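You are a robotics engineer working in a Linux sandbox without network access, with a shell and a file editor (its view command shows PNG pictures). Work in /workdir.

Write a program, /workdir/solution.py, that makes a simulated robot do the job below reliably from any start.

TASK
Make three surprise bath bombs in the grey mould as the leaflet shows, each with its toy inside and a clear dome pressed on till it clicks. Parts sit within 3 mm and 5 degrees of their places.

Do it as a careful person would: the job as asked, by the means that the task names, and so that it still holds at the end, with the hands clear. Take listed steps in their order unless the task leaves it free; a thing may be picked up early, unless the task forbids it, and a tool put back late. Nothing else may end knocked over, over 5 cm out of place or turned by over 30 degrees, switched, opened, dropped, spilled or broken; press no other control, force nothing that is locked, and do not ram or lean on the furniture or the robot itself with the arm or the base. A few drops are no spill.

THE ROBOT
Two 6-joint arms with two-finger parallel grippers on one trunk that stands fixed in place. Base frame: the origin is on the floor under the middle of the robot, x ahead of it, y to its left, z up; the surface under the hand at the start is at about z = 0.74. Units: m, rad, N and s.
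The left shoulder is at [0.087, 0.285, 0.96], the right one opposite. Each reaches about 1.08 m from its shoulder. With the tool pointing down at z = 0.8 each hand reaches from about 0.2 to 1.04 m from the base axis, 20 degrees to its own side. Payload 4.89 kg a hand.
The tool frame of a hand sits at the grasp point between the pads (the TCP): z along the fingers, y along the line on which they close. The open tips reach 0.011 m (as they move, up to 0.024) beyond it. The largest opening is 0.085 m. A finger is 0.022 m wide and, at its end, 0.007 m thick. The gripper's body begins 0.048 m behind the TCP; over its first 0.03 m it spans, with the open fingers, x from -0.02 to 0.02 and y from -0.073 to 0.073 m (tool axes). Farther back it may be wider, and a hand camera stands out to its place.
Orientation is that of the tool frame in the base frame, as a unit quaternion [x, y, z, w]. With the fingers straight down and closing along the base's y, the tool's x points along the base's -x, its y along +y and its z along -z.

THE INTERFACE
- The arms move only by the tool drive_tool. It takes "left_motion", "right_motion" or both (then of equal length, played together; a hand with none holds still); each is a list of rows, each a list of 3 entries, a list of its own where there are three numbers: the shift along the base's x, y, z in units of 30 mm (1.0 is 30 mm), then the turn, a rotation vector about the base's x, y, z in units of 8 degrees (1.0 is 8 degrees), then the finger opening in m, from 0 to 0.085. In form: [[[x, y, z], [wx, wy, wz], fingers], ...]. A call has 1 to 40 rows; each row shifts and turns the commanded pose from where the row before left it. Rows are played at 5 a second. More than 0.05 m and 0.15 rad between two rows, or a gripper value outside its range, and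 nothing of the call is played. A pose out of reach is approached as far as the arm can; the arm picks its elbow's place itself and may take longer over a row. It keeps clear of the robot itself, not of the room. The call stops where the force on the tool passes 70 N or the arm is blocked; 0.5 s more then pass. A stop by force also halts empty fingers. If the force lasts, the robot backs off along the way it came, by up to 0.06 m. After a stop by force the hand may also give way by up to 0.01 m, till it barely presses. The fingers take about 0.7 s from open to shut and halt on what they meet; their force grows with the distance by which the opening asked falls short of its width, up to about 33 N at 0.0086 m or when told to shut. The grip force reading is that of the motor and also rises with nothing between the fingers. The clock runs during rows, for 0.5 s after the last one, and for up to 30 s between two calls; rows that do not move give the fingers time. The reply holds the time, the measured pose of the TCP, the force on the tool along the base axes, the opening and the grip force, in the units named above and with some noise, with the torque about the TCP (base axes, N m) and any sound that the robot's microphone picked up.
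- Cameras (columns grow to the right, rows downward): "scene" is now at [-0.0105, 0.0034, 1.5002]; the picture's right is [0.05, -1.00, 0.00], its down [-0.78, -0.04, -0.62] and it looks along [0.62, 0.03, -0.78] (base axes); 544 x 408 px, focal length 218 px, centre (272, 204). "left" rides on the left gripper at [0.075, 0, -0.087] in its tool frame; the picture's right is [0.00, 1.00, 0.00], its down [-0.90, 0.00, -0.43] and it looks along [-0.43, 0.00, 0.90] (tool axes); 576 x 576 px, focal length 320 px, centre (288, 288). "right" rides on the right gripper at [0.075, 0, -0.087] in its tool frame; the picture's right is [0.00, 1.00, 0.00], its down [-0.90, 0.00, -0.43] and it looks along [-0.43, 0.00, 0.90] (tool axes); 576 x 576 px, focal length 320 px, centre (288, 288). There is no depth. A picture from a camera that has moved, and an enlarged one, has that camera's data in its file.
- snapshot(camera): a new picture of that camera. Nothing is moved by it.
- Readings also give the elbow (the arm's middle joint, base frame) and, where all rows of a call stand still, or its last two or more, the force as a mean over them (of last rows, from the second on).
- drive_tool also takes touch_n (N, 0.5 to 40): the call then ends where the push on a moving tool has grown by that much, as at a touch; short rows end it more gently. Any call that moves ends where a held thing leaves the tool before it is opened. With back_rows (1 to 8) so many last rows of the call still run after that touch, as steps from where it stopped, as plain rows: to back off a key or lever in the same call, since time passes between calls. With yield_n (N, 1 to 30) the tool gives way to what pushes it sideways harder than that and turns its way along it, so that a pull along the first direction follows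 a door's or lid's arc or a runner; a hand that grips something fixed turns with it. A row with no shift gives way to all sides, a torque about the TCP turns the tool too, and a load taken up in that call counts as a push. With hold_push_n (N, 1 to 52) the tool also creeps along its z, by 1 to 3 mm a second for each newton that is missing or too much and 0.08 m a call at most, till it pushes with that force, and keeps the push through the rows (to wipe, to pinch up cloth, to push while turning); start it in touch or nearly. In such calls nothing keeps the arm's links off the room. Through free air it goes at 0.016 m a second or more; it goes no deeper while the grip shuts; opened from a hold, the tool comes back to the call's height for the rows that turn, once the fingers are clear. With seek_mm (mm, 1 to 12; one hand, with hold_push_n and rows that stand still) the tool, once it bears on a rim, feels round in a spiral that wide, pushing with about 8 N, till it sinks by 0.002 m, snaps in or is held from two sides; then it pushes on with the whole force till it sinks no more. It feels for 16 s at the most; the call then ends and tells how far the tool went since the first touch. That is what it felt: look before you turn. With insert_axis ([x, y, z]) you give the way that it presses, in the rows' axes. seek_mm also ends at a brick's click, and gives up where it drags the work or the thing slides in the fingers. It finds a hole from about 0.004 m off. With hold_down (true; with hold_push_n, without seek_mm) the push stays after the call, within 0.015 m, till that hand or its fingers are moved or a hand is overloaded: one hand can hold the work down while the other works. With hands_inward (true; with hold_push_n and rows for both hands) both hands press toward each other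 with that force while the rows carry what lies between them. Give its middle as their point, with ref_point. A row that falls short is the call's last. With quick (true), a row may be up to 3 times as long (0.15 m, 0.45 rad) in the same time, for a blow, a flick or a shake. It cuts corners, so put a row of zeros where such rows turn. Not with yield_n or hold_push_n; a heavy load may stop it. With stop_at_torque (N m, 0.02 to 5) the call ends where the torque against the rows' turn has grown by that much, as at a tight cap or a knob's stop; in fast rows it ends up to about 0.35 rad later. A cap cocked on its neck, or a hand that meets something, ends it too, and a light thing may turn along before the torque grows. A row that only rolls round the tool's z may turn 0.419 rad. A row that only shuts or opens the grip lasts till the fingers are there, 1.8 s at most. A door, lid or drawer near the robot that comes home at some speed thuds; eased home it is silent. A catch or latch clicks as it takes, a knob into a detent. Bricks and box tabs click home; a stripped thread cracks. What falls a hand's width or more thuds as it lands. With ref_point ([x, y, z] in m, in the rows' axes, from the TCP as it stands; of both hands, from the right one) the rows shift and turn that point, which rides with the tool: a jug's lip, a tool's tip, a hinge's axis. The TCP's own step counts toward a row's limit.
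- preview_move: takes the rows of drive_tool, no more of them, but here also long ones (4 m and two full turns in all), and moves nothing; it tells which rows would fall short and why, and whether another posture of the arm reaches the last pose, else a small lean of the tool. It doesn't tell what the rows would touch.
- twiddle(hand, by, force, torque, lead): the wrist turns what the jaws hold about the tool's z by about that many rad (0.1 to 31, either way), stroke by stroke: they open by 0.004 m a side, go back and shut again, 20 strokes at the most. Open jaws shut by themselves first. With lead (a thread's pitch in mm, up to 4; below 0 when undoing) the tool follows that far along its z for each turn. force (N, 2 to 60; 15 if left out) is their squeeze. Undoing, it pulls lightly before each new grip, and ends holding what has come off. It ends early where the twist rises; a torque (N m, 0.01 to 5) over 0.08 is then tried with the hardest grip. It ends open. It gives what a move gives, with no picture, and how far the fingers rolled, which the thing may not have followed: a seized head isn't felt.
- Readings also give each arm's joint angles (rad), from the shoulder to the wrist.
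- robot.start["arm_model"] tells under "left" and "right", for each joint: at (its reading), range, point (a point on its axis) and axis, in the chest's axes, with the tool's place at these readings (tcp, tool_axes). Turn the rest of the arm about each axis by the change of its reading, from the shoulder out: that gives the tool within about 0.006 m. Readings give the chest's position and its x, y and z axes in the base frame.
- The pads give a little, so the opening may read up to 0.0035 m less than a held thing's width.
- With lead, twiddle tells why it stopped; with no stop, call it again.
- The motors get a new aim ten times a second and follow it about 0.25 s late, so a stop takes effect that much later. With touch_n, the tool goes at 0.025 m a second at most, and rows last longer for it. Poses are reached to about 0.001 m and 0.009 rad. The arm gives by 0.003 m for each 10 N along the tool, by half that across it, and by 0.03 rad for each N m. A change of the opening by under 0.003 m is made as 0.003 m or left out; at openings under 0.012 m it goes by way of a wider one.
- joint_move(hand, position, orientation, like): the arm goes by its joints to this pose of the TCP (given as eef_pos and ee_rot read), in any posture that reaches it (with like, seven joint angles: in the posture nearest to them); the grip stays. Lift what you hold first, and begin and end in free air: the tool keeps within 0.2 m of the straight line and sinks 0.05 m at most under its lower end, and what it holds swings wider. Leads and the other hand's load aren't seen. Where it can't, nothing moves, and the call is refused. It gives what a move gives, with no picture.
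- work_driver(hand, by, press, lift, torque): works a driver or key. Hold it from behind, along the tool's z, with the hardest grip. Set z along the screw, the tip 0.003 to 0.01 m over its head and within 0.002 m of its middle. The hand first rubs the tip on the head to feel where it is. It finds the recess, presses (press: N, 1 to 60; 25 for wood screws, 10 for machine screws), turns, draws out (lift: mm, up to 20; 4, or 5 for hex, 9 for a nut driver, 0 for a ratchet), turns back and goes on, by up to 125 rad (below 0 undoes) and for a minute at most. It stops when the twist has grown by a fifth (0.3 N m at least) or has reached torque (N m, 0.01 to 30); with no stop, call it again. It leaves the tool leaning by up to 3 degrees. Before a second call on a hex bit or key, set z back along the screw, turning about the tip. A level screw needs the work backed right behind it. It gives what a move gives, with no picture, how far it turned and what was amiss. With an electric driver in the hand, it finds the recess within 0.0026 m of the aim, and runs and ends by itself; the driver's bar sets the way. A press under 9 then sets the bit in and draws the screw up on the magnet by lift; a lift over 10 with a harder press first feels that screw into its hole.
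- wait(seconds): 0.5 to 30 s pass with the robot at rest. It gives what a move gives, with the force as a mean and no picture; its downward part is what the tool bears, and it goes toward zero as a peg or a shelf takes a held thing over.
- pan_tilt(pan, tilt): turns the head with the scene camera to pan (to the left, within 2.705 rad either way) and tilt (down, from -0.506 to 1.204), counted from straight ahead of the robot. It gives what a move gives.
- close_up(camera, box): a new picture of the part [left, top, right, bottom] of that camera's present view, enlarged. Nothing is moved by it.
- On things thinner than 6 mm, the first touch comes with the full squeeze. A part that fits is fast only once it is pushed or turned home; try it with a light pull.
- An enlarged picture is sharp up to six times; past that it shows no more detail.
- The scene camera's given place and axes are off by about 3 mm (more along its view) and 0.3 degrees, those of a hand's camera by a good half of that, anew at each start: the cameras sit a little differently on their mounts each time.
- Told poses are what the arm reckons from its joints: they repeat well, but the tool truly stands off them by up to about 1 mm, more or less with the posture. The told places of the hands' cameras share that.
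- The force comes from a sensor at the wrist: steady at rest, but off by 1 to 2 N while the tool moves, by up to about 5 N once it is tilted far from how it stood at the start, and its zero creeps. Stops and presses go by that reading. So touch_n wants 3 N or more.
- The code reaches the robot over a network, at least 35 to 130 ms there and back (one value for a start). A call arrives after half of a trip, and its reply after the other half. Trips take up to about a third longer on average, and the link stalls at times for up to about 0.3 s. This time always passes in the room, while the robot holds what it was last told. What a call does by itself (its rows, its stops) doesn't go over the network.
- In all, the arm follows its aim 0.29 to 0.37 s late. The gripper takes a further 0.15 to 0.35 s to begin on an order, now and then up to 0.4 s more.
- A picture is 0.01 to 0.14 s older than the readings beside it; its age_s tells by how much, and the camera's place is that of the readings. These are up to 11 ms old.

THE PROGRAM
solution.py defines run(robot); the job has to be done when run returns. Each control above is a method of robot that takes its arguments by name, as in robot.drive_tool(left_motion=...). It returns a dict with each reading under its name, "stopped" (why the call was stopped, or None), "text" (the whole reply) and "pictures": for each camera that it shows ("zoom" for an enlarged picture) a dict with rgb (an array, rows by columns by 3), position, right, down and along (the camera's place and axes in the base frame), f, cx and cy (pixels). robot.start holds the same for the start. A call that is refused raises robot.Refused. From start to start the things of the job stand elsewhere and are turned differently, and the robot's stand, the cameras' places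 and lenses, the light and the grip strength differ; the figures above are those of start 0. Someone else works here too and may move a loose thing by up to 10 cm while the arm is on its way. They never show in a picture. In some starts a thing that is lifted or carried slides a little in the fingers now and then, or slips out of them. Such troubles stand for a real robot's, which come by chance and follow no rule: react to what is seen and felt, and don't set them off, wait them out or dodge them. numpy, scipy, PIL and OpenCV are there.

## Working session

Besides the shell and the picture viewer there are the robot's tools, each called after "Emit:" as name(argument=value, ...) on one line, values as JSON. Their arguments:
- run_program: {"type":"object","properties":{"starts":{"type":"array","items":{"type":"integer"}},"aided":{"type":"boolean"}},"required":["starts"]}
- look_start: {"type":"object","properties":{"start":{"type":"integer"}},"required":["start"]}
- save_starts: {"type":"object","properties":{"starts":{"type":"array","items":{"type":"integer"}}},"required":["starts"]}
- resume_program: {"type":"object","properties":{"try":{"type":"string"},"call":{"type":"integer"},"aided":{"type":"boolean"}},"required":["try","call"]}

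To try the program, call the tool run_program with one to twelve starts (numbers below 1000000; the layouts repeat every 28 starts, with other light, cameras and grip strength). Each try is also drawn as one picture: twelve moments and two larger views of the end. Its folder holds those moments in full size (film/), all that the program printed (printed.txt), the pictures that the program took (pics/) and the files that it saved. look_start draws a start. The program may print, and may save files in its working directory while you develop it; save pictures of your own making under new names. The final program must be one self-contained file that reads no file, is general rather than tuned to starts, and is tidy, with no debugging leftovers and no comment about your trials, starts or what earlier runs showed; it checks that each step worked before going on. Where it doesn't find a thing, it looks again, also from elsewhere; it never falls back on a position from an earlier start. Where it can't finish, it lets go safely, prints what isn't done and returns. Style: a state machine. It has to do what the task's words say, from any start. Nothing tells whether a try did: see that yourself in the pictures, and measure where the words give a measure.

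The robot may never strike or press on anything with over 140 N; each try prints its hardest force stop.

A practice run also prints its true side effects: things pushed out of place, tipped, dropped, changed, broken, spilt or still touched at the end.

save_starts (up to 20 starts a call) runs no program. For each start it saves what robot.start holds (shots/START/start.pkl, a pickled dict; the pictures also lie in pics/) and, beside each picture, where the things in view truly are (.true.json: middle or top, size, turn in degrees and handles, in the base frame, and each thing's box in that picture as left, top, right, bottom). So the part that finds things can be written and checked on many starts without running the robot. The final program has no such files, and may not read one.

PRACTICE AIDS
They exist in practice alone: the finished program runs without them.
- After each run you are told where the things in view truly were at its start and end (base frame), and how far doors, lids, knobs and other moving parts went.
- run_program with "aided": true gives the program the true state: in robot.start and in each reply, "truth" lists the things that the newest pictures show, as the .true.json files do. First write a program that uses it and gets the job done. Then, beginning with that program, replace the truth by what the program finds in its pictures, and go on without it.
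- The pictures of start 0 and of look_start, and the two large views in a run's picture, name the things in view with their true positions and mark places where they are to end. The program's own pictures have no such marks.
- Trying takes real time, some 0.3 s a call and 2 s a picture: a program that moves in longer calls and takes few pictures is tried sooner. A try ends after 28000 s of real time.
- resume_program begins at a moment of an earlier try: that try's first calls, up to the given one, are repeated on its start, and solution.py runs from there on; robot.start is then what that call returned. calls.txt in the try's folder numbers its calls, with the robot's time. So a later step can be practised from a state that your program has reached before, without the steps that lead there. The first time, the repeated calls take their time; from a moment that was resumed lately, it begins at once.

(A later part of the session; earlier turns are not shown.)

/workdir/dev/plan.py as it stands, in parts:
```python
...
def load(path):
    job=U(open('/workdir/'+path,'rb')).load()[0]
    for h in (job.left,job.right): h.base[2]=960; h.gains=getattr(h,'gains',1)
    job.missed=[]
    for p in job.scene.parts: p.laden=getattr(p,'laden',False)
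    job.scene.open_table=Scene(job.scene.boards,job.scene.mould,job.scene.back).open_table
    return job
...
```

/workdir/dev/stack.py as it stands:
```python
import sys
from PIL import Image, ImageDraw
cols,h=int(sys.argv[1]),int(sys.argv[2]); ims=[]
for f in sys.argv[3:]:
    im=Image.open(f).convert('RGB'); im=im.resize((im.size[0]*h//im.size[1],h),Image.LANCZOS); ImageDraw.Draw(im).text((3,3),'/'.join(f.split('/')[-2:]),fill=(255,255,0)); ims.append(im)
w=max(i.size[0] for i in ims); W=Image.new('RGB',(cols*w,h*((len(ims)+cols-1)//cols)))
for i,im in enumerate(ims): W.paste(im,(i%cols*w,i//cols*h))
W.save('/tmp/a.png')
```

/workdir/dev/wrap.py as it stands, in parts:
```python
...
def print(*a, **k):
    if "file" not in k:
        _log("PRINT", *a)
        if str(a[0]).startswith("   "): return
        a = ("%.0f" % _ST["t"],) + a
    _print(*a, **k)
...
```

Emit:
run_program(starts=[282,283,284,285,286,287,288,289,290,291,292,293], aided=true)

```text
start 282: the program ran to its end; ended at 1361 s after 625 calls; force stops 0; side effects: none; picture: runs/076_start282/film.png
truly, at the start (base frame, m): three cup mould middle [0.543, -0.018, 0.749], turned -84.0 degrees; lower shell middle [0.476, 0.187, 0.761], turned -90.0 degrees; tiny toy duck middle [0.625, -0.321, 0.752], turned 3.0 degrees; upper shell middle [0.578, 0.29, 0.759], turned 122.0 degrees; lower shell middle [0.534, 0.373, 0.761], turned 38.0 degrees; tiny toy fish middle [0.482, -0.379, 0.758], turned -118.0 degrees; upper shell middle [0.561, 0.184, 0.759], turned -172.0 degrees; lower shell middle [0.495, 0.294, 0.761], turned -76.0 degrees; upper shell middle [0.426, 0.128, 0.752], turned -42.0 degrees; mould dome middle [0.526, -0.207, 0.773], turned 95.0 degrees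; mould dome middle [0.466, -0.305, 0.773], turned 165.0 degrees; mould dome middle [0.554, -0.406, 0.773], turned -86.0 degrees; measuring jug middle [0.715, -0.425, 0.812], turned -90.0 degrees; shell board middle [0.498, 0.286, 0.744], turned -90.0 degrees; kitchen scale tare button middle [0.667, 0.39, 0.759], slid to -0.0 (shut 0.0, open 0.002); toy and dome board middle [0.508, -0.321, 0.744], turned -86.0 degrees
truly, at the end (base frame, m): three cup mould middle [0.543, -0.018, 0.749], turned -84.0 degrees; lower shell middle [0.54, 0.062, 0.761], turned -99.0 degrees; tiny toy duck middle [0.107, -0.132, 0.054], turned -18.0 degrees; upper shell middle [0.578, 0.29, 0.759], turned 122.0 degrees; lower shell middle [0.548, -0.017, 0.761], turned 161.0 degrees; upper shell middle [0.548, -0.017, 0.783], turned -151.0 degrees; lower shell middle [0.557, -0.096, 0.761], turned -130.0 degrees; upper shell middle [0.557, -0.096, 0.783], turned -6.0 degrees; mould dome middle [0.557, -0.097, 0.777], turned 119.0 degrees; mould dome middle [0.466, -0.305, 0.773], turned 165.0 degrees; toy and dome board middle [0.508, -0.321, 0.744], turned -86.0 degrees; shell board middle [0.498, 0.286, 0.744], turned -90.0 degrees; measuring jug middle [0.715, -0.425, 0.812], turned -90.0 degrees
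truly, parts that move: kitchen scale tare button slides from 0 (shut) to 2 (open) mm: -0 at the start, -0 to -0 on the way, -0 at the end
175 green lower shell: DROP at [558. -96. 848.]
418 duck: DROP at [549.   7. 846.]
426 duck: what was seen is not the part
444 duck: it lies in the blue lower shell
530 blue lower shell: what was seen is not the part
717 duck: not found
727 duck: what was seen is not the part
788 duck: not found
992 yellow upper shell: DROP at [577. -29. 836.]
1001 yellow upper shell: what was seen is not the part
1361 Not done: duck, white upper shell, dome for the pink cup
1361 VERDICT BAD [('T', None), ('U', None), ('D', None)] | fish 0.4mm +0+0 | frog 0.7mm +0+0

start 283: the program ran to its end; ended at 1135 s after 487 calls; force stops 0; side effects: bomb toy1 on the floor; picture: runs/076_start283/film.png
truly, at the start (base frame, m): three cup mould middle [0.629, -0.038, 0.749], turned -90.0 degrees; lower shell middle [0.567, 0.164, 0.761], turned -92.0 degrees; tiny toy duck middle [0.561, -0.415, 0.758], turned 27.0 degrees; upper shell middle [0.707, 0.25, 0.759], turned -126.0 degrees; lower shell middle [0.557, 0.317, 0.761], turned -101.0 degrees; upper shell middle [0.665, 0.154, 0.759], turned 75.0 degrees; lower shell middle [0.57, 0.249, 0.761], turned -92.0 degrees; tiny toy frog middle [0.711, -0.441, 0.758], turned 113.0 degrees; upper shell middle [0.663, 0.331, 0.759], turned -92.0 degrees; mould dome middle [0.537, -0.29, 0.773], turned -41.0 degrees; mould dome middle [0.677, -0.36, 0.773], turned 58.0 degrees; mould dome middle [0.669, -0.245, 0.773], turned 172.0 degrees; shell board middle [0.615, 0.247, 0.744], turned -92.0 degrees; kitchen scale tare button middle [0.767, 0.34, 0.759], slid to -0.0 (shut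 0.0, open 0.002); leaflet middle [0.832, -0.06, 0.873], turned -90.0 degrees; kitchen scale middle [0.853, 0.395, 0.749], turned -90.0 degrees
truly, at the end (base frame, m): three cup mould middle [0.629, -0.038, 0.749], turned -90.0 degrees; lower shell middle [0.636, 0.042, 0.761], turned -91.0 degrees; upper shell middle [0.636, 0.041, 0.783], turned -163.0 degrees; lower shell middle [0.636, -0.038, 0.761], turned -101.0 degrees; tiny toy fish middle [0.436, -0.374, 0.008], turned -58.0 degrees; upper shell middle [0.665, 0.154, 0.759], turned 75.0 degrees; lower shell middle [0.635, -0.118, 0.761], turned -123.0 degrees; upper shell middle [0.635, -0.118, 0.783], turned -122.0 degrees; mould dome middle [0.635, -0.118, 0.777], turned -10.0 degrees; mould dome middle [0.636, 0.042, 0.777], turned -147.0 degrees; toy and dome board middle [0.616, -0.364, 0.744], turned -89.0 degrees; shell board middle [0.615, 0.247, 0.744], turned -92.0 degrees
truly, parts that move: kitchen scale tare button slides from 0 (shut) to 2 (open) mm: -0 at the start, -0 to -0 on the way, -0 at the end
286 fish: it slipped out
320 fish: what was seen is not the part
330 fish: what was seen is not the part
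390 fish: not found
400 fish: what was seen is not the part
438 fish: what was seen is not the part
496 fish: not found
506 fish: what was seen is not the part
563 fish: not found
692 frog: DROP at [ 646. -120.  845.]
700 frog: what was seen is not the part
893 white upper shell: DROP at [698. 200. 838.]
1135 Not done: fish, yellow upper shell, dome for the blue cup
1135 VERDICT duck 1.4mm +1+0 | BAD [('T', None), ('U', None), ('D', None)] | frog 1.0mm +0+0

start 284: the program ran to its end; ended at 1131 s after 547 calls; force stops 0; side effects: none; picture: runs/076_start284/film.png
truly, at the start (base frame, m): three cup mould middle [0.657, -0.004, 0.749], turned 119.0 degrees; lower shell middle [0.625, 0.2, 0.761], turned -90.0 degrees; tiny toy duck middle [0.731, -0.186, 0.758], turned -117.0 degrees; upper shell middle [0.763, 0.271, 0.759], turned 35.0 degrees; lower shell middle [0.59, 0.382, 0.761], turned 62.0 degrees; tiny toy fish middle [0.645, -0.253, 0.758], turned -2.0 degrees; upper shell middle [0.715, 0.2, 0.759], turned -90.0 degrees; lower shell middle [0.674, 0.293, 0.761], turned 67.0 degrees; tiny toy frog middle [0.566, -0.217, 0.758], turned 116.0 degrees; upper shell middle [0.703, 0.378, 0.759], turned 148.0 degrees; mould dome middle [0.539, -0.286, 0.768], turned -105.0 degrees; mould dome middle [0.751, -0.316, 0.773], turned -91.0 degrees; mould dome middle [0.702, -0.391, 0.773], turned -91.0 degrees; toy and dome board middle [0.664, -0.303, 0.744], turned -91.0 degrees; shell board middle [0.67, 0.285, 0.744], turned -90.0 degrees; measuring jug middle [0.865, -0.425, 0.812], turned -90.0 degrees
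truly, at the end (base frame, m): three cup mould middle [0.657, -0.004, 0.749], turned 119.0 degrees; lower shell middle [0.691, -0.077, 0.761], turned -108.0 degrees; upper shell middle [0.691, -0.077, 0.783], turned 2.0 degrees; lower shell middle [0.652, -0.007, 0.761], turned 14.0 degrees; upper shell middle [0.652, -0.007, 0.783], turned -107.0 degrees; lower shell middle [0.614, 0.062, 0.761], turned 51.0 degrees; upper shell middle [0.614, 0.062, 0.783], turned 88.0 degrees; mould dome middle [0.691, -0.077, 0.777], turned -108.0 degrees; mould dome middle [0.614, 0.063, 0.777], turned -30.0 degrees; mould dome middle [0.652, -0.007, 0.777], turned -68.0 degrees; toy and dome board middle [0.664, -0.303, 0.744], turned -91.0 degrees; shell board middle [0.67, 0.285, 0.744], turned -90.0 degrees
truly, parts that move: kitchen scale tare button slides from 0 (shut) to 2 (open) mm: -0 at the start, -0 to -0 on the way, -0 at the end
224 duck: DROP at [ 706. -137.  846.]
232 duck: what was seen is not the part
554 white upper shell: DROP at [733.  28. 837.]
563 white upper shell: what was seen is not the part
775 purple upper shell: DROP at [645.  72. 837.]
783 purple upper shell: what was seen is not the part
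1130 All three bath bombs are made.
1130 VERDICT duck 0.5mm +0+0 | fish 1.7mm +0+0 | frog 1.0mm +0+0

start 285: the program ran to its end; ended at 1217 s after 533 calls; force stops 0; side effects: none; picture: runs/076_start285/film.png
truly, at the start (base frame, m): three cup mould middle [0.664, 0.051, 0.749], turned -123.0 degrees; lower shell middle [0.584, 0.248, 0.761], turned -96.0 degrees; tiny toy duck middle [0.557, -0.192, 0.758], turned 164.0 degrees; upper shell middle [0.732, 0.35, 0.759], turned 61.0 degrees; lower shell middle [0.603, 0.417, 0.761], turned -88.0 degrees; tiny toy fish middle [0.619, -0.264, 0.758], turned 4.0 degrees; upper shell middle [0.699, 0.25, 0.759], turned -88.0 degrees; lower shell middle [0.587, 0.346, 0.761], turned -146.0 degrees; tiny toy frog middle [0.65, -0.356, 0.758], turned -75.0 degrees; upper shell middle [0.693, 0.42, 0.759], turned -88.0 degrees; mould dome middle [0.638, -0.17, 0.773], turned -45.0 degrees; mould dome middle [0.694, -0.263, 0.773], turned -87.0 degrees; mould dome middle [0.735, -0.342, 0.773], turned 62.0 degrees; shell board middle [0.651, 0.334, 0.744], turned -88.0 degrees; toy and dome board middle [0.654, -0.265, 0.744], turned -87.0 degrees; kitchen scale tare button middle [0.817, 0.44, 0.759], slid to -0.0 (shut 0.0, open 0.002)
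truly, at the end (base frame, m): three cup mould middle [0.664, 0.051, 0.749], turned -123.0 degrees; lower shell middle [0.712, 0.115, 0.761], turned -113.0 degrees; upper shell middle [0.713, 0.115, 0.783], turned 42.0 degrees; lower shell middle [0.67, 0.047, 0.761], turned -137.0 degrees; upper shell middle [0.67, 0.048, 0.783], turned 156.0 degrees; lower shell middle [0.625, -0.018, 0.761], turned -180.0 degrees; upper shell middle [0.625, -0.018, 0.783], turned -109.0 degrees; mould dome middle [0.713, 0.115, 0.777], turned -27.0 degrees; mould dome middle [0.625, -0.019, 0.777], turned -63.0 degrees; mould dome middle [0.669, 0.048, 0.777], turned 145.0 degrees; shell board middle [0.651, 0.334, 0.744], turned -88.0 degrees; toy and dome board middle [0.654, -0.265, 0.744], turned -87.0 degrees
truly, parts that move: kitchen scale tare button slides from 0 (shut) to 2 (open) mm: -0 at the start, -0 to -0 on the way, -0 at the end
361 frog: DROP at [ 653. -146.  845.]
370 frog: what was seen is not the part
613 yellow upper shell: DROP at [697.  39. 836.]
622 yellow upper shell: what was seen is not the part
841 purple upper shell: DROP at [657.  34. 837.]
849 purple upper shell: what was seen is not the part
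1217 All three bath bombs are made.
1217 VERDICT duck 0.4mm -1+0 | fish 1.3mm +0+0 | frog 1.5mm +0+0

start 286: the program ran to its end; ended at 1234 s after 576 calls; force stops 0; side effects: none; picture: runs/076_start286/film.png
truly, at the start (base frame, m): three cup mould middle [0.64, 0.09, 0.749], turned -90.0 degrees; lower shell middle [0.531, 0.304, 0.761], turned 117.0 degrees; tiny toy duck middle [0.645, -0.055, 0.752], turned 90.0 degrees; upper shell middle [0.665, 0.385, 0.759], turned -90.0 degrees; lower shell middle [0.511, 0.486, 0.758], turned 70.0 degrees; tiny toy fish middle [0.561, -0.097, 0.758], turned 4.0 degrees; upper shell middle [0.676, 0.256, 0.759], turned -173.0 degrees; lower shell middle [0.525, 0.217, 0.754], turned 143.0 degrees; upper shell middle [0.612, 0.451, 0.759], turned -106.0 degrees; mould dome middle [0.67, -0.152, 0.773], turned 55.0 degrees; mould dome middle [0.542, -0.157, 0.773], turned 179.0 degrees; mould dome middle [0.65, -0.299, 0.773], turned -89.0 degrees; toy and dome board middle [0.609, -0.212, 0.744], turned -89.0 degrees; shell board middle [0.62, 0.385, 0.744], turned -90.0 degrees; kitchen scale tare button middle [0.767, 0.49, 0.759], slid to -0.0 (shut 0.0, open 0.002); leaflet middle [0.832, 0.09, 0.873], turned -90.0 degrees
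truly, at the end (base frame, m): three cup mould middle [0.64, 0.09, 0.749], turned -90.0 degrees; lower shell middle [0.647, 0.17, 0.761], turned 113.0 degrees; upper shell middle [0.647, 0.169, 0.783], turned -120.0 degrees; lower shell middle [0.646, 0.089, 0.761], turned 39.0 degrees; upper shell middle [0.646, 0.09, 0.783], turned 173.0 degrees; lower shell middle [0.646, 0.01, 0.761], turned 115.0 degrees; upper shell middle [0.646, 0.011, 0.783], turned -150.0 degrees; mould dome middle [0.646, 0.01, 0.777], turned 87.0 degrees; mould dome middle [0.646, 0.17, 0.777], turned -156.0 degrees; mould dome middle [0.646, 0.09, 0.777], turned -58.0 degrees; shell board middle [0.62, 0.385, 0.744], turned -90.0 degrees; toy and dome board middle [0.609, -0.212, 0.744], turned -89.0 degrees
truly, parts that move: kitchen scale tare button slides from 0 (shut) to 2 (open) mm: -0 at the start, -0 to -0 on the way, -0 at the end
80 pink lower shell: DROP at [675. 163. 847.]
143 blue lower shell: DROP at [652.  89. 850.]
311 duck: DROP at [647. 168. 844.]
320 duck: what was seen is not the part
422 blue lower shell: it slipped out
755 frog: DROP at [602. -98. 845.]
766 frog: what was seen is not the part
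1234 All three bath bombs are made.
1234 VERDICT duck 0.0mm -1+0 | fish 1.0mm +0+0 | frog 1.4mm +0+0

start 287: the program ran to its end; ended at 1859 s after 714 calls; force stops 0; side effects: none; picture: runs/076_start287/film.png
truly, at the start (base frame, m): three cup mould middle [0.673, -0.053, 0.749], turned 82.0 degrees; lower shell middle [0.576, 0.15, 0.761], turned -103.0 degrees; tiny toy duck middle [0.587, -0.361, 0.758], turned 134.0 degrees; upper shell middle [0.683, 0.22, 0.759], turned -19.0 degrees; lower shell middle [0.625, 0.32, 0.761], turned -90.0 degrees; tiny toy fish middle [0.603, -0.308, 0.758], turned 10.0 degrees; upper shell middle [0.715, 0.15, 0.759], turned -90.0 degrees; lower shell middle [0.592, 0.232, 0.761], turned 167.0 degrees; tiny toy frog middle [0.561, -0.284, 0.758], turned 114.0 degrees; upper shell middle [0.727, 0.306, 0.759], turned -144.0 degrees; mould dome middle [0.676, -0.243, 0.773], turned -39.0 degrees; mould dome middle [0.672, -0.341, 0.773], turned -51.0 degrees; mould dome middle [0.707, -0.444, 0.773], turned -171.0 degrees; kitchen scale tare button middle [0.817, 0.34, 0.759], slid to -0.0 (shut 0.0, open 0.002); toy and dome board middle [0.656, -0.354, 0.744], turned -92.0 degrees; shell board middle [0.67, 0.235, 0.744], turned -90.0 degrees
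truly, at the end (base frame, m): three cup mould middle [0.673, -0.052, 0.749], turned 82.0 degrees; lower shell middle [0.654, -0.13, 0.761], turned -123.0 degrees; upper shell middle [0.655, -0.13, 0.783], turned -143.0 degrees; lower shell middle [0.666, -0.052, 0.761], turned -111.0 degrees; upper shell middle [0.666, -0.052, 0.783], turned 154.0 degrees; lower shell middle [0.678, 0.026, 0.761], turned 143.0 degrees; upper shell middle [0.678, 0.027, 0.783], turned -156.0 degrees; mould dome middle [0.667, -0.052, 0.777], turned 20.0 degrees; mould dome middle [0.679, 0.028, 0.777], turned -44.0 degrees; mould dome middle [0.655, -0.131, 0.777], turned -127.0 degrees; toy and dome board middle [0.656, -0.354, 0.744], turned -92.0 degrees
truly, parts that move: kitchen scale tare button slides from 0 (shut) to 2 (open) mm: -0 at the start, -0 to -0 on the way, -0 at the end
343 frog: DROP at [679.  27. 846.]
352 frog: what was seen is not the part
544 white upper shell: DROP at [680.  26. 836.]
553 white upper shell: what was seen is not the part
818 yellow upper shell: DROP at [666. -52. 837.]
827 yellow upper shell: what was seen is not the part
1066 purple upper shell: DROP at [706.  16. 838.]
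1075 purple upper shell: what was seen is not the part
1367 dome for the blue cup: DROP at [ 688. -125.  846.]
1376 dome for the blue cup: what was seen is not the part
1603 dome for the green cup: DROP at [ 689. -135.  844.]
1612 dome for the green cup: what was seen is not the part
1859 All three bath bombs are made.
1859 VERDICT duck 1.0mm +0+0 | fish 1.6mm +1+2 | frog 1.0mm -1+0

start 288: the program ran to its end; ended at 929 s after 433 calls; force stops 0; side effects: bomb toy0 on the floor; picture: runs/076_start288/film.png
truly, at the start (base frame, m): three cup mould middle [0.527, 0.053, 0.749], turned -98.0 degrees; lower shell middle [0.51, 0.266, 0.761], turned -94.0 degrees; tiny toy duck middle [0.457, -0.343, 0.75], turned 69.0 degrees; upper shell middle [0.585, 0.349, 0.759], turned -30.0 degrees; lower shell middle [0.503, 0.433, 0.761], turned -180.0 degrees; tiny toy fish middle [0.479, -0.234, 0.758], turned 138.0 degrees; upper shell middle [0.6, 0.259, 0.759], turned -94.0 degrees; lower shell middle [0.516, 0.351, 0.761], turned -94.0 degrees; tiny toy frog middle [0.455, -0.121, 0.75], turned -99.0 degrees; upper shell middle [0.583, 0.431, 0.759], turned 111.0 degrees; mould dome middle [0.525, -0.142, 0.773], turned -11.0 degrees; mould dome middle [0.61, -0.255, 0.773], turned -90.0 degrees; mould dome middle [0.594, -0.337, 0.773], turned -177.0 degrees; kitchen scale tare button middle [0.717, 0.44, 0.759], slid to -0.0 (shut 0.0, open 0.002); shell board middle [0.561, 0.347, 0.744], turned -94.0 degrees; kitchen scale middle [0.803, 0.495, 0.749], turned -90.0 degrees
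truly, at the end (base frame, m): three cup mould middle [0.527, 0.053, 0.749], turned -99.0 degrees; lower shell middle [0.544, 0.131, 0.761], turned -118.0 degrees; tiny toy duck middle [0.075, -0.252, 0.008], turned -157.0 degrees; upper shell middle [0.585, 0.349, 0.759], turned -30.0 degrees; lower shell middle [0.533, 0.052, 0.761], turned 143.0 degrees; upper shell middle [0.532, 0.052, 0.783], turned -118.0 degrees; lower shell middle [0.521, -0.027, 0.761], turned -135.0 degrees; upper shell middle [0.521, -0.027, 0.783], turned 57.0 degrees; mould dome middle [0.525, -0.142, 0.773], turned -11.0 degrees; mould dome middle [0.521, -0.027, 0.777], turned -70.0 degrees; mould dome middle [0.533, 0.052, 0.777], turned -145.0 degrees; shell board middle [0.561, 0.347, 0.744], turned -94.0 degrees; toy and dome board middle [0.57, -0.255, 0.744], turned -90.0 degrees; measuring jug middle [0.765, -0.375, 0.812], turned -90.0 degrees
truly, parts that move: kitchen scale tare button slides from 0 (shut) to 2 (open) mm: -0 at the start, -0 to -0 on the way, -0 at the end
225 duck: DROP at [ 508. -103.  847.]
234 duck: what was seen is not the part
289 duck: not found
299 duck: what was seen is not the part
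358 duck: not found
368 duck: what was seen is not the part
426 duck: not found
722 dome for the blue cup: DROP at [533.  52. 847.]
850 dome for the green cup: DROP at [ 593. -186.  846.]
929 Not done: duck, white upper shell, dome for the pink cup
929 VERDICT BAD [('T', None), ('U', None), ('D', None)] | fish 0.8mm +0+1 | frog 1.9mm +1+0

start 289: the program ran to its end; ended at 1588 s after 673 calls; force stops 0; side effects: none; picture: runs/076_start289/film.png
truly, at the start (base frame, m): three cup mould middle [0.566, -0.113, 0.749], turned 105.0 degrees; lower shell middle [0.54, 0.079, 0.761], turned 5.0 degrees; tiny toy duck middle [0.507, -0.273, 0.75], turned -2.0 degrees; upper shell middle [0.648, 0.177, 0.759], turned -90.0 degrees; lower shell middle [0.598, 0.259, 0.761], turned 11.0 degrees; tiny toy fish middle [0.539, -0.504, 0.758], turned 130.0 degrees; upper shell middle [0.724, 0.191, 0.759], turned 1.0 degrees; lower shell middle [0.571, 0.166, 0.761], turned 138.0 degrees; tiny toy frog middle [0.69, -0.251, 0.75], turned -44.0 degrees; upper shell middle [0.689, 0.057, 0.759], turned 90.0 degrees; mould dome middle [0.66, -0.317, 0.773], turned -90.0 degrees; mould dome middle [0.66, -0.405, 0.773], turned -90.0 degrees; mould dome middle [0.547, -0.377, 0.773], turned 133.0 degrees; shell board middle [0.62, 0.185, 0.744], turned -90.0 degrees; toy and dome board middle [0.62, -0.405, 0.744], turned -90.0 degrees; kitchen scale tare button middle [0.767, 0.29, 0.759], slid to -0.0 (shut 0.0, open 0.002)
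truly, at the end (base frame, m): three cup mould middle [0.566, -0.112, 0.749], turned 105.0 degrees; lower shell middle [0.58, -0.191, 0.761], turned -25.0 degrees; upper shell middle [0.581, -0.192, 0.783], turned -120.0 degrees; lower shell middle [0.559, -0.114, 0.761], turned -24.0 degrees; upper shell middle [0.56, -0.114, 0.783], turned -151.0 degrees; lower shell middle [0.54, -0.037, 0.761], turned 120.0 degrees; upper shell middle [0.54, -0.037, 0.783], turned 76.0 degrees; mould dome middle [0.54, -0.037, 0.777], turned -37.0 degrees; mould dome middle [0.56, -0.114, 0.777], turned 167.0 degrees; mould dome middle [0.581, -0.191, 0.777], turned -126.0 degrees; toy and dome board middle [0.62, -0.405, 0.744], turned -90.0 degrees
truly, parts that move: kitchen scale tare button slides from 0 (shut) to 2 (open) mm: -0 at the start, -0 to -0 on the way, -0 at the end
76 pink lower shell: DROP at [ 584. -127.  847.]
84 pink lower shell: what was seen is not the part
226 blue lower shell: DROP at [ 560. -114.  847.]
286 green lower shell: DROP at [569.  82. 848.]
294 green lower shell: what was seen is not the part
463 fish: DROP at [ 543. -383.  846.]
679 yellow upper shell: DROP at [ 559. -114.  838.]
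687 yellow upper shell: what was seen is not the part
1024 dome for the pink cup: DROP at [ 609. -199.  844.]
1032 dome for the pink cup: what was seen is not the part
1262 dome for the blue cup: DROP at [ 606. -191.  845.]
1270 dome for the blue cup: what was seen is not the part
1588 All three bath bombs are made.
1588 VERDICT duck 0.8mm +0+0 | fish 1.6mm +0+0 | frog 0.6mm -1+1

start 290: the program ran to its end; ended at 955 s after 420 calls; force stops 0; side effects: none; picture: runs/076_start290/film.png
truly, at the start (base frame, m): three cup mould middle [0.625, -0.081, 0.749], turned 90.0 degrees; lower shell middle [0.575, 0.15, 0.761], turned -90.0 degrees; tiny toy duck middle [0.599, -0.377, 0.758], turned 139.0 degrees; upper shell middle [0.663, 0.172, 0.759], turned 176.0 degrees; lower shell middle [0.521, 0.334, 0.761], turned -48.0 degrees; tiny toy fish middle [0.562, -0.334, 0.758], turned 73.0 degrees; upper shell middle [0.664, 0.091, 0.757], turned -126.0 degrees; lower shell middle [0.563, 0.219, 0.761], turned 163.0 degrees; tiny toy frog middle [0.552, -0.398, 0.758], turned -166.0 degrees; upper shell middle [0.665, 0.32, 0.759], turned -90.0 degrees; mould dome middle [0.66, -0.267, 0.773], turned -90.0 degrees; mould dome middle [0.66, -0.355, 0.773], turned -90.0 degrees; mould dome middle [0.668, -0.456, 0.773], turned -58.0 degrees; toy and dome board middle [0.62, -0.355, 0.744], turned -90.0 degrees; measuring jug middle [0.815, -0.475, 0.812], turned -90.0 degrees; shell board middle [0.62, 0.235, 0.744], turned -90.0 degrees
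truly, at the end (base frame, m): three cup mould middle [0.625, -0.081, 0.749], turned 90.0 degrees; lower shell middle [0.619, -0.161, 0.761], turned -91.0 degrees; upper shell middle [0.619, -0.161, 0.783], turned 162.0 degrees; lower shell middle [0.619, -0.081, 0.761], turned -78.0 degrees; upper shell middle [0.619, -0.08, 0.783], turned -96.0 degrees; lower shell middle [0.62, -0.002, 0.761], turned 134.0 degrees; upper shell middle [0.621, -0.002, 0.783], turned -119.0 degrees; mould dome middle [0.619, -0.081, 0.777], turned 165.0 degrees; mould dome middle [0.619, -0.001, 0.777], turned -60.0 degrees; mould dome middle [0.619, -0.161, 0.777], turned -15.0 degrees; toy and dome board middle [0.62, -0.355, 0.744], turned -90.0 degrees; shell board middle [0.62, 0.235, 0.744], turned -90.0 degrees
truly, parts that move: kitchen scale tare button slides from 0 (shut) to 2 (open) mm: -0 at the start, -0 to -0 on the way, -0 at the end
651 dome for the blue cup: DROP at [648. -83. 845.]
660 dome for the blue cup: what was seen is not the part
955 All three bath bombs are made.
955 VERDICT duck 1.0mm +2+0 | fish 0.0mm +0+0 | frog 1.0mm +0+0

start 291: the program ran to its end; ended at 1590 s after 599 calls; force stops 0; side effects: bomb dome0 on the floor; picture: runs/076_start291/film.png
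truly, at the start (base frame, m): three cup mould middle [0.714, -0.009, 0.749], turned -91.0 degrees; lower shell middle [0.593, 0.196, 0.761], turned 79.0 degrees; tiny toy duck middle [0.589, -0.405, 0.758], turned -57.0 degrees; upper shell middle [0.741, 0.276, 0.759], turned -30.0 degrees; lower shell middle [0.625, 0.37, 0.761], turned -90.0 degrees; tiny toy fish middle [0.781, -0.262, 0.75], turned -69.0 degrees; upper shell middle [0.694, 0.182, 0.759], turned 8.0 degrees; lower shell middle [0.574, 0.278, 0.761], turned -69.0 degrees; tiny toy frog middle [0.586, -0.14, 0.75], turned -175.0 degrees; upper shell middle [0.715, 0.37, 0.759], turned -90.0 degrees; mould dome middle [0.656, -0.187, 0.773], turned -6.0 degrees; mould dome middle [0.71, -0.305, 0.773], turned -90.0 degrees; mould dome middle [0.606, -0.328, 0.773], turned -177.0 degrees; shell board middle [0.67, 0.285, 0.744], turned -90.0 degrees; kitchen scale tare button middle [0.817, 0.39, 0.759], slid to -0.0 (shut 0.0, open 0.002); toy and dome board middle [0.67, -0.305, 0.744], turned -90.0 degrees
truly, at the end (base frame, m): three cup mould middle [0.714, -0.009, 0.749], turned -91.0 degrees; lower shell middle [0.721, 0.071, 0.761], turned 79.0 degrees; upper shell middle [0.721, 0.071, 0.783], turned -47.0 degrees; lower shell middle [0.72, -0.009, 0.761], turned -108.0 degrees; upper shell middle [0.72, -0.009, 0.783], turned 1.0 degrees; lower shell middle [0.718, -0.088, 0.761], turned -101.0 degrees; upper shell middle [0.718, -0.089, 0.783], turned -135.0 degrees; mould dome middle [0.246, -0.138, 0.027], turned 65.0 degrees; mould dome middle [0.718, -0.089, 0.777], turned 3.0 degrees; mould dome middle [0.72, -0.009, 0.777], turned -149.0 degrees; toy and dome board middle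 [0.67, -0.305, 0.744], turned -90.0 degrees; shell board middle [0.67, 0.285, 0.744], turned -90.0 degrees
truly, parts that move: kitchen scale tare button slides from 0 (shut) to 2 (open) mm: -0 at the start, -0 to -0 on the way, -0 at the end
121 blue lower shell: DROP at [673. 219. 847.]
310 fish: DROP at [ 774. -211.  846.]
319 fish: what was seen is not the part
666 yellow upper shell: DROP at [694. 182. 824.]
798 dome for the pink cup: DROP at [688. -90. 846.]
806 dome for the pink cup: what was seen is not the part
891 dome for the pink cup: what was seen is not the part
1006 dome for the pink cup: not found
1019 dome for the pink cup: what was seen is not the part
1098 dome for the pink cup: what was seen is not the part
1195 dome for the pink cup: not found
1208 dome for the pink cup: what was seen is not the part
1283 dome for the pink cup: what was seen is not the part
1439 dome for the green cup: DROP at [ 737. -124.  845.]
1447 dome for the green cup: what was seen is not the part
1590 Not done: dome for the pink cup
1590 VERDICT duck 1.2mm +1+0 | BAD [('D', None)] | fish 1.3mm -1+0 | frog 0.6mm +1+0

start 292: the program ran to its end; ended at 1994 s after 831 calls; force stops 0; side effects: none; picture: runs/076_start292/film.png
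truly, at the start (base frame, m): three cup mould middle [0.704, -0.102, 0.749], turned -84.0 degrees; lower shell middle [0.634, 0.081, 0.761], turned -156.0 degrees; tiny toy duck middle [0.768, -0.491, 0.758], turned -21.0 degrees; upper shell middle [0.715, 0.185, 0.759], turned -90.0 degrees; lower shell middle [0.577, 0.283, 0.761], turned -162.0 degrees; tiny toy fish middle [0.546, -0.512, 0.748], turned 95.0 degrees; upper shell middle [0.734, 0.123, 0.759], turned -3.0 degrees; lower shell middle [0.603, 0.187, 0.761], turned -84.0 degrees; tiny toy frog middle [0.696, -0.34, 0.758], turned 109.0 degrees; upper shell middle [0.715, 0.27, 0.759], turned -90.0 degrees; mould dome middle [0.585, -0.249, 0.769], turned 140.0 degrees; mould dome middle [0.601, -0.384, 0.773], turned 99.0 degrees; mould dome middle [0.648, -0.503, 0.773], turned 98.0 degrees; shell board middle [0.67, 0.185, 0.744], turned -90.0 degrees; toy and dome board middle [0.67, -0.405, 0.744], turned -90.0 degrees; kitchen scale tare button middle [0.817, 0.29, 0.759], slid to -0.0 (shut 0.0, open 0.002)
truly, at the end (base frame, m): three cup mould middle [0.704, -0.102, 0.749], turned -84.0 degrees; lower shell middle [0.702, -0.022, 0.761], turned -158.0 degrees; upper shell middle [0.702, -0.022, 0.783], turned -29.0 degrees; lower shell middle [0.71, -0.102, 0.761], turned 46.0 degrees; upper shell middle [0.71, -0.102, 0.783], turned -13.0 degrees; lower shell middle [0.718, -0.182, 0.761], turned -108.0 degrees; upper shell middle [0.719, -0.181, 0.783], turned -129.0 degrees; mould dome middle [0.701, -0.022, 0.777], turned 161.0 degrees; mould dome middle [0.706, -0.365, 0.775], turned -168.0 degrees; mould dome middle [0.71, -0.102, 0.777], turned 160.0 degrees; toy and dome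 board middle [0.67, -0.405, 0.744], turned -90.0 degrees
truly, parts that move: kitchen scale tare button slides from 0 (shut) to 2 (open) mm: -0 at the start, -0 to -0 on the way, -0 at the end
77 pink lower shell: DROP at [729. -34. 847.]
86 pink lower shell: what was seen is not the part
166 pink lower shell: it slipped out
254 blue lower shell: DROP at [704. -32. 847.]
262 blue lower shell: what was seen is not the part
535 duck: DROP at [ 692. -261.  845.]
544 duck: what was seen is not the part
732 fish: DROP at [ 710. -103.  845.]
742 fish: what was seen is not the part
906 frog: DROP at [ 731. -153.  846.]
915 frog: what was seen is not the part
954 frog: a finger met something
978 frog: a finger met something
1225 white upper shell: it slipped out
1234 white upper shell: what was seen is not the part
1647 dome for the green cup: DROP at [ 723. -193.  845.]
1656 dome for the green cup: what was seen is not the part
1847 dome for the green cup: not found
1918 dome for the green cup: not found
1984 dome for the green cup: not found
1994 Not done: dome for the green cup
1994 VERDICT duck 1.4mm +1+0 | fish 1.1mm +0+0 | frog 0.7mm +0+0 | BAD [('D', None)]

start 293: the program ran to its end; ended at 1360 s after 616 calls; force stops 0; side effects: none; picture: runs/076_start293/film.png
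truly, at the start (base frame, m): three cup mould middle [0.603, -0.016, 0.749], turned -93.0 degrees; lower shell middle [0.493, 0.203, 0.761], turned -71.0 degrees; tiny toy duck middle [0.46, -0.287, 0.758], turned 119.0 degrees; upper shell middle [0.478, 0.126, 0.752], turned -78.0 degrees; lower shell middle [0.535, 0.357, 0.761], turned -179.0 degrees; tiny toy fish middle [0.686, -0.295, 0.75], turned -62.0 degrees; upper shell middle [0.614, 0.15, 0.759], turned 91.0 degrees; lower shell middle [0.525, 0.285, 0.761], turned -90.0 degrees; tiny toy frog middle [0.455, -0.163, 0.75], turned 141.0 degrees; upper shell middle [0.633, 0.231, 0.759], turned -52.0 degrees; mould dome middle [0.572, -0.212, 0.773], turned 84.0 degrees; mould dome middle [0.517, -0.311, 0.773], turned -175.0 degrees; mould dome middle [0.603, -0.327, 0.773], turned 4.0 degrees; shell board middle [0.57, 0.285, 0.744], turned -90.0 degrees; kitchen scale tare button middle [0.717, 0.39, 0.759], slid to -0.0 (shut 0.0, open 0.002); toy and dome board middle [0.558, -0.336, 0.744], turned -89.0 degrees
truly, at the end (base frame, m): three cup mould middle [0.603, -0.016, 0.749], turned -93.0 degrees; lower shell middle [0.613, 0.063, 0.761], turned -72.0 degrees; upper shell middle [0.613, 0.063, 0.783], turned -19.0 degrees; lower shell middle [0.61, -0.017, 0.761], turned 133.0 degrees; upper shell middle [0.609, -0.017, 0.783], turned 149.0 degrees; lower shell middle [0.607, -0.095, 0.761], turned -123.0 degrees; upper shell middle [0.606, -0.096, 0.783], turned -100.0 degrees; mould dome middle [0.609, -0.016, 0.777], turned 109.0 degrees; mould dome middle [0.613, 0.064, 0.777], turned -123.0 degrees; mould dome middle [0.606, -0.096, 0.777], turned 39.0 degrees; toy and dome board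 middle [0.558, -0.336, 0.744], turned -89.0 degrees; shell board middle [0.57, 0.285, 0.744], turned -90.0 degrees; measuring jug middle [0.765, -0.425, 0.812], turned -90.0 degrees
truly, parts that move: kitchen scale tare button slides from 0 (shut) to 2 (open) mm: -0 at the start, -0 to -0 on the way, -0 at the end
124 blue lower shell: DROP at [560. 255. 848.]
489 yellow upper shell: DROP at [619.  97. 841.]
498 yellow upper shell: what was seen is not the part
699 purple upper shell: it has been moved
746 purple upper shell: it does not sit right
824 dome for the pink cup: DROP at [597. -57. 845.]
833 dome for the pink cup: what was seen is not the part
1062 dome for the blue cup: DROP at [636.  -2. 845.]
1070 dome for the blue cup: what was seen is not the part
1360 All three bath bombs are made.
1360 VERDICT duck 0.5mm +0+0 | fish 0.3mm +0+0 | frog 0.3mm +0+0
```

```bash
cd /workdir; grep -n -B12 -A6 "it slipped out" runs/076_start283/log.txt | cut -c1-200 | tail -20; echo; grep -n -A45 "DROP at \[ 723" runs/076_start292/log.txt | cut -c1-170; sed -n 260,300p src/3_hand.py
```

```text
87- 254 #123    fit f041 Mould [629.8 -39.2 740. ] t0.0 y-90.4 s1.00 err [ 0.8 -1.2 -0.3] true t0 y-90.0
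88- 254 #123    fit f042 Mould [629.8 -39.2 740. ] t0.0 y-90.4 s1.00 err [ 0.8 -1.2 -0.3] true t0 y-90.0
89- 254 #124    fit f043 Toy [636.1  40.  759.5] t0.5 y-119.6 s0.96 err [ 0.1 -1.   0. ] true t0 y-119.0
90- 254 #124    off [-0.2 -0.7  0. ] 0.9 0.5 cam [ 0.9 -0.7 -3.5] [('lower', 761, 0), ('tiny ', 770, 0)]
91- 254 #124 LOCATE fish w 85.0
92- 264 #128    fit f044 Toy [ 506.4 -449.4  748. ] t92.5 y144.3 s0.98 err [ 0.2  0.1 -0.4] true t92 y144.0
93- 264 #128 APPROACH fish w 85.0
94- 271 #132    fit f045 Toy [ 506.6 -449.7  749.1] t92.5 y144.3 s0.97 err [ 0.5 -0.2  0.7] true t92 y144.0
95- 271 #132 GRASP fish w 85.0
96- 271 #132    tool [ 502.1 -455.7  773.8] lean 2 roll 78 open 35 width 23 room 0.0 turning
97- 284 #137 PUT_DOWN fish w 21.8
98- 286 #139    drive [ 506.5 -453.9  847.6] F [0.1, 0.1, 0.5] w 0.0 stopped in row 6 (right hand): the held thing left the tool; the commanded pose is now the measured one ['heard: thud']
99: 286 #139 PRINT fish: it slipped out
100- 286 #139 RECOVER fish w 0.0
101- 286 #139 LOCATE fish w 0.0
102- 286 #139 SEARCH fish w 0.0
103- 320 #152    fit f046 Toy [636.   41.  747.5] t0.0 y0.0 s0.00 
104- 320 #152 PRINT fish: what was seen is not the part
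105- 320 #152 RECOVER fish w 85.0

514:1647 #754 PRINT dome for the green cup: DROP at [ 723. -193.  845.]
515-1647 #754 RECOVER dome for the green cup w 59.3
516-1647 #754 LOCATE dome for the green cup w 59.3
517-1647 #754 SEARCH dome for the green cup w 59.3
518-1656 #759    fit f187 Round [ 720.6 -181.2  767.2] t46.2 y11.6 s0.43 err [ -7.3 -83.6   7.8] true t0 y160.0
519-1656 #759 PRINT dome for the green cup: what was seen is not the part
520-1656 #759 RECOVER dome for the green cup w 85.1
521-1656 #759 LOCATE dome for the green cup w 85.1
522-1656 #759 SEARCH dome for the green cup w 85.1
523-1694 #765    fit f188 Round [ 712.  -386.9  774.5] t90.7 y11.2 s0.64 err [ 12.5 -46.6  -0.8] true t89 y-168.0
524-1694 #765 REVIEW dome for the green cup w 85.1
525-1722 #766 LOCATE purple upper shell w 84.7
526-1733 #770    fit f189 Round [ 718.9 -181.4  771.6] t0.6 y1.3 s0.99 err [-0.2 -0.4  0.6] true t0 y-129.0
527-1733 #770    off [ 1.2 -0.3  0.1] 0.0 0.6 cam [ 0.3 -0.2  4.4] [('lower', 761, 0), ('upper', 783, 0)]
528-1740 #771 LOCATE dome for the green cup w 85.1
529-1748 #775    fit f190 Round [ 736.6 -407.9  791. ] t127.5 y3.9 s0.53 err [ 10.4 -42.9   0.5] true t89 y-168.0
530-1748 #775 LOCATE dome for the green cup w 85.1
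531-1748 #775 SEARCH dome for the green cup w 85.1
532-1847 #793 PRINT dome for the green cup: not found
533-1847 #793 RECOVER dome for the green cup w 85.1
534-1847 #793 LOCATE dome for the green cup w 85.1
535-1847 #793 SEARCH dome for the green cup w 85.1
536-1918 #811 PRINT dome for the green cup: not found
537-1918 #811 RECOVER dome for the green cup w 85.1
538-1918 #811 LOCATE dome for the green cup w 85.1
539-1918 #811 SEARCH dome for the green cup w 85.1
540-1984 #829 PRINT dome for the green cup: not found
541-1984 #829 RECOVER dome for the green cup w 85.1
542-1984 #829 FINISH dome for the green cup w 85.1
543-1994 #830 PRINT Not done: dome for the green cup
544-1994 #831 PRINT VERDICT duck 1.4mm +1+0 | fish 1.1mm +0+0 | frog 0.7mm +0+0 | BAD [('D', None)]
                for other in self.others():
                    if other.colour == part.colour or (strict and other.colour in LOOK_ALIKES.get(part.colour, ())):
                        free &= norm(chart.CELLS - other.centre[:2]) > other.shape.radius + 0.6 * part.shape.radius
                if strict and part.colour in ("white", "frog", None):
                    free &= self.mould.distance(np.insert(chart.CELLS, 2, TABLE, -1)) > 8
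                for place in barred:
                    free &= norm(chart.CELLS - place[:2]) > 20
                for _, (x, y) in chart.peaks(scores[part.colour] * free, self.least(part), 30, 1):
                    part.pose = Pose((x, y, self.height(x, y)))

    @staticmethod
    def least(part):
        """The score from which a part counts as seen."""
        return 0.68 if part.shape is DOME else 0.55 if part.colour == "white" else 0.4


# ---------------------------------------------------------------- grips

# put_down is None for a grip that goes straight to the seat, else the pose in which the part is to lie next.
Grip = namedtuple("Grip", "hold opening put_down")

# For each shape: the heights and half the breadth of the wall that the pads take, the heights of the
# fingertips and the leans for setting it in, and the tilt from which it still falls upright.
Walls = namedtuple("Walls", "band breadth tips leans rights")
WALLS = {LOWER: Walls((15, 24), 7, (13,), (0, 15, 30), 70), UPPER: Walls((0, 9), 7, (2.5,), (0, 12), 44),
         DOME: Walls((10, 28), 7, (12,), (0, 15, 30), 30),
         **{shape: Walls((0, 13), 3, (8, 9.5), (0,), 28) for shape in TOYS.values()}}
WIDTHS = {LOWER: 47.7, UPPER: 48, DOME: 55}


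def cheapest(options, further_cost):
    """Yields (cost, option) pairs from the best on, working out the dear further cost only where it matters."""
    queue = sorted((cost, i, False) for i, (cost, _) in enumerate(options))
    while queue:
        cost, i, complete = heappop(queue)
        if complete:
            yield cost, options[i][1]
        else:
            heappush(queue, (cost + further_cost(options[i][1]), i, True))
```

```bash
cd /workdir; ls runs/076_start292/pics | tail -60 | tr '\n' ' '; python3 dev/stack.py 2 330 runs/076_start292/f188_locate.jpg runs/076_start292/f190_locate.jpg
```

```text
836_zoom.json 836_zoom.png 838_zoom.json 838_zoom.png 841_right.json 841_right.png 843_right.json 843_right.png 845_right.json 845_right.png 847_right.json 847_right.png 849_right.json 849_right.png 851_right.json 851_right.png 853_right.json 853_right.png 855_right.json 855_right.png 857_right.json 857_right.png 859_right.json 859_right.png 861_right.json 861_right.png 863_right.json 863_right.png 866_right.json 866_right.png 868_right.json 868_right.png 870_right.json 870_right.png 872_right.json 872_right.png 874_right.json 874_right.png 876_right.json 876_right.png 878_right.json 878_right.png 880_right.json 880_right.png 882_right.json 882_right.png 884_right.json 884_right.png 886_right.json 886_right.png 888_right.json 888_right.png 890_right.json 890_right.png 892_right.json 892_right.png 895_right.json 895_right.png 897_scene.json 897_scene.png Traceback (most recent call last):
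  File "/workdir/dev/stack.py", line 5, in <module>
    im=Image.open(f).convert('RGB'); im=im.resize((im.size[0]*h//im.size[1],h),Image.LANCZOS); ImageDraw.Draw(im).text((3,3),'/'.join(f.split('/')[-2:]),fill=(255,255,0)); ims.append(im)
       ~~~~~~~~~~^^^
    fp = builtins.open(filename, "rb")
FileNotFoundError: [Errno 2] No such file or directory: 'runs/076_start292/f188_locate.jpg'
```

View /tmp/a.png

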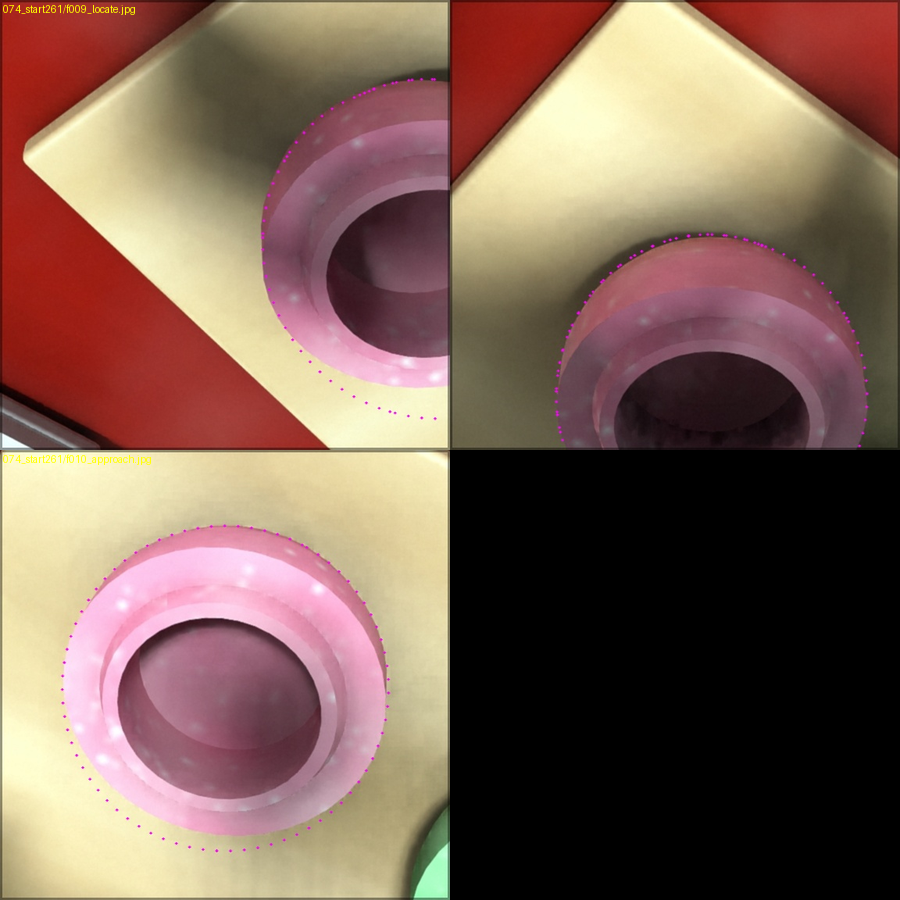

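```bash
cd /workdir; R=runs/076_start292; python3 - <<'E'
import glob,json,numpy as np,cv2
R='runs/076_start292'
ims=[cv2.resize(cv2.imread(f),(600,300)) for f in sorted(glob.glob(R+'/f188*')+glob.glob(R+'/f190*'))]
top=np.hstack(ims)
P=np.array([.706,-.365,.775]); crops=[]
for f in sorted(glob.glob(R+'/pics/8[2-6]?_right.json')):
    j=json.load(open(f)); q=np.array([j[k] for k in('right','down','along')])@(P-np.array(j['position']))
    u=q[:2]/q[2]*j['f']+[j['cx'],j['cy']]
    if (u>40).all() and (u<536).all():
        im=cv2.imread(f.replace('.json','.png')); im=cv2.copyMakeBorder(im,60,60,60,60,0)
        c=cv2.resize(im[int(u[1]):int(u[1])+120,int(u[0]):int(u[0])+120],(300,300),interpolation=cv2.INTER_CUBIC); cv2.putText(c,f[-14:-11],(3,15),0,.5,(0,255,255)); crops.append(c)
print(len(crops)); crops=(crops+[crops[0]*0]*4)[:4]
cv2.imwrite('/tmp/a.png',np.vstack([top,np.hstack(crops)]))
E
```

```text
8
```

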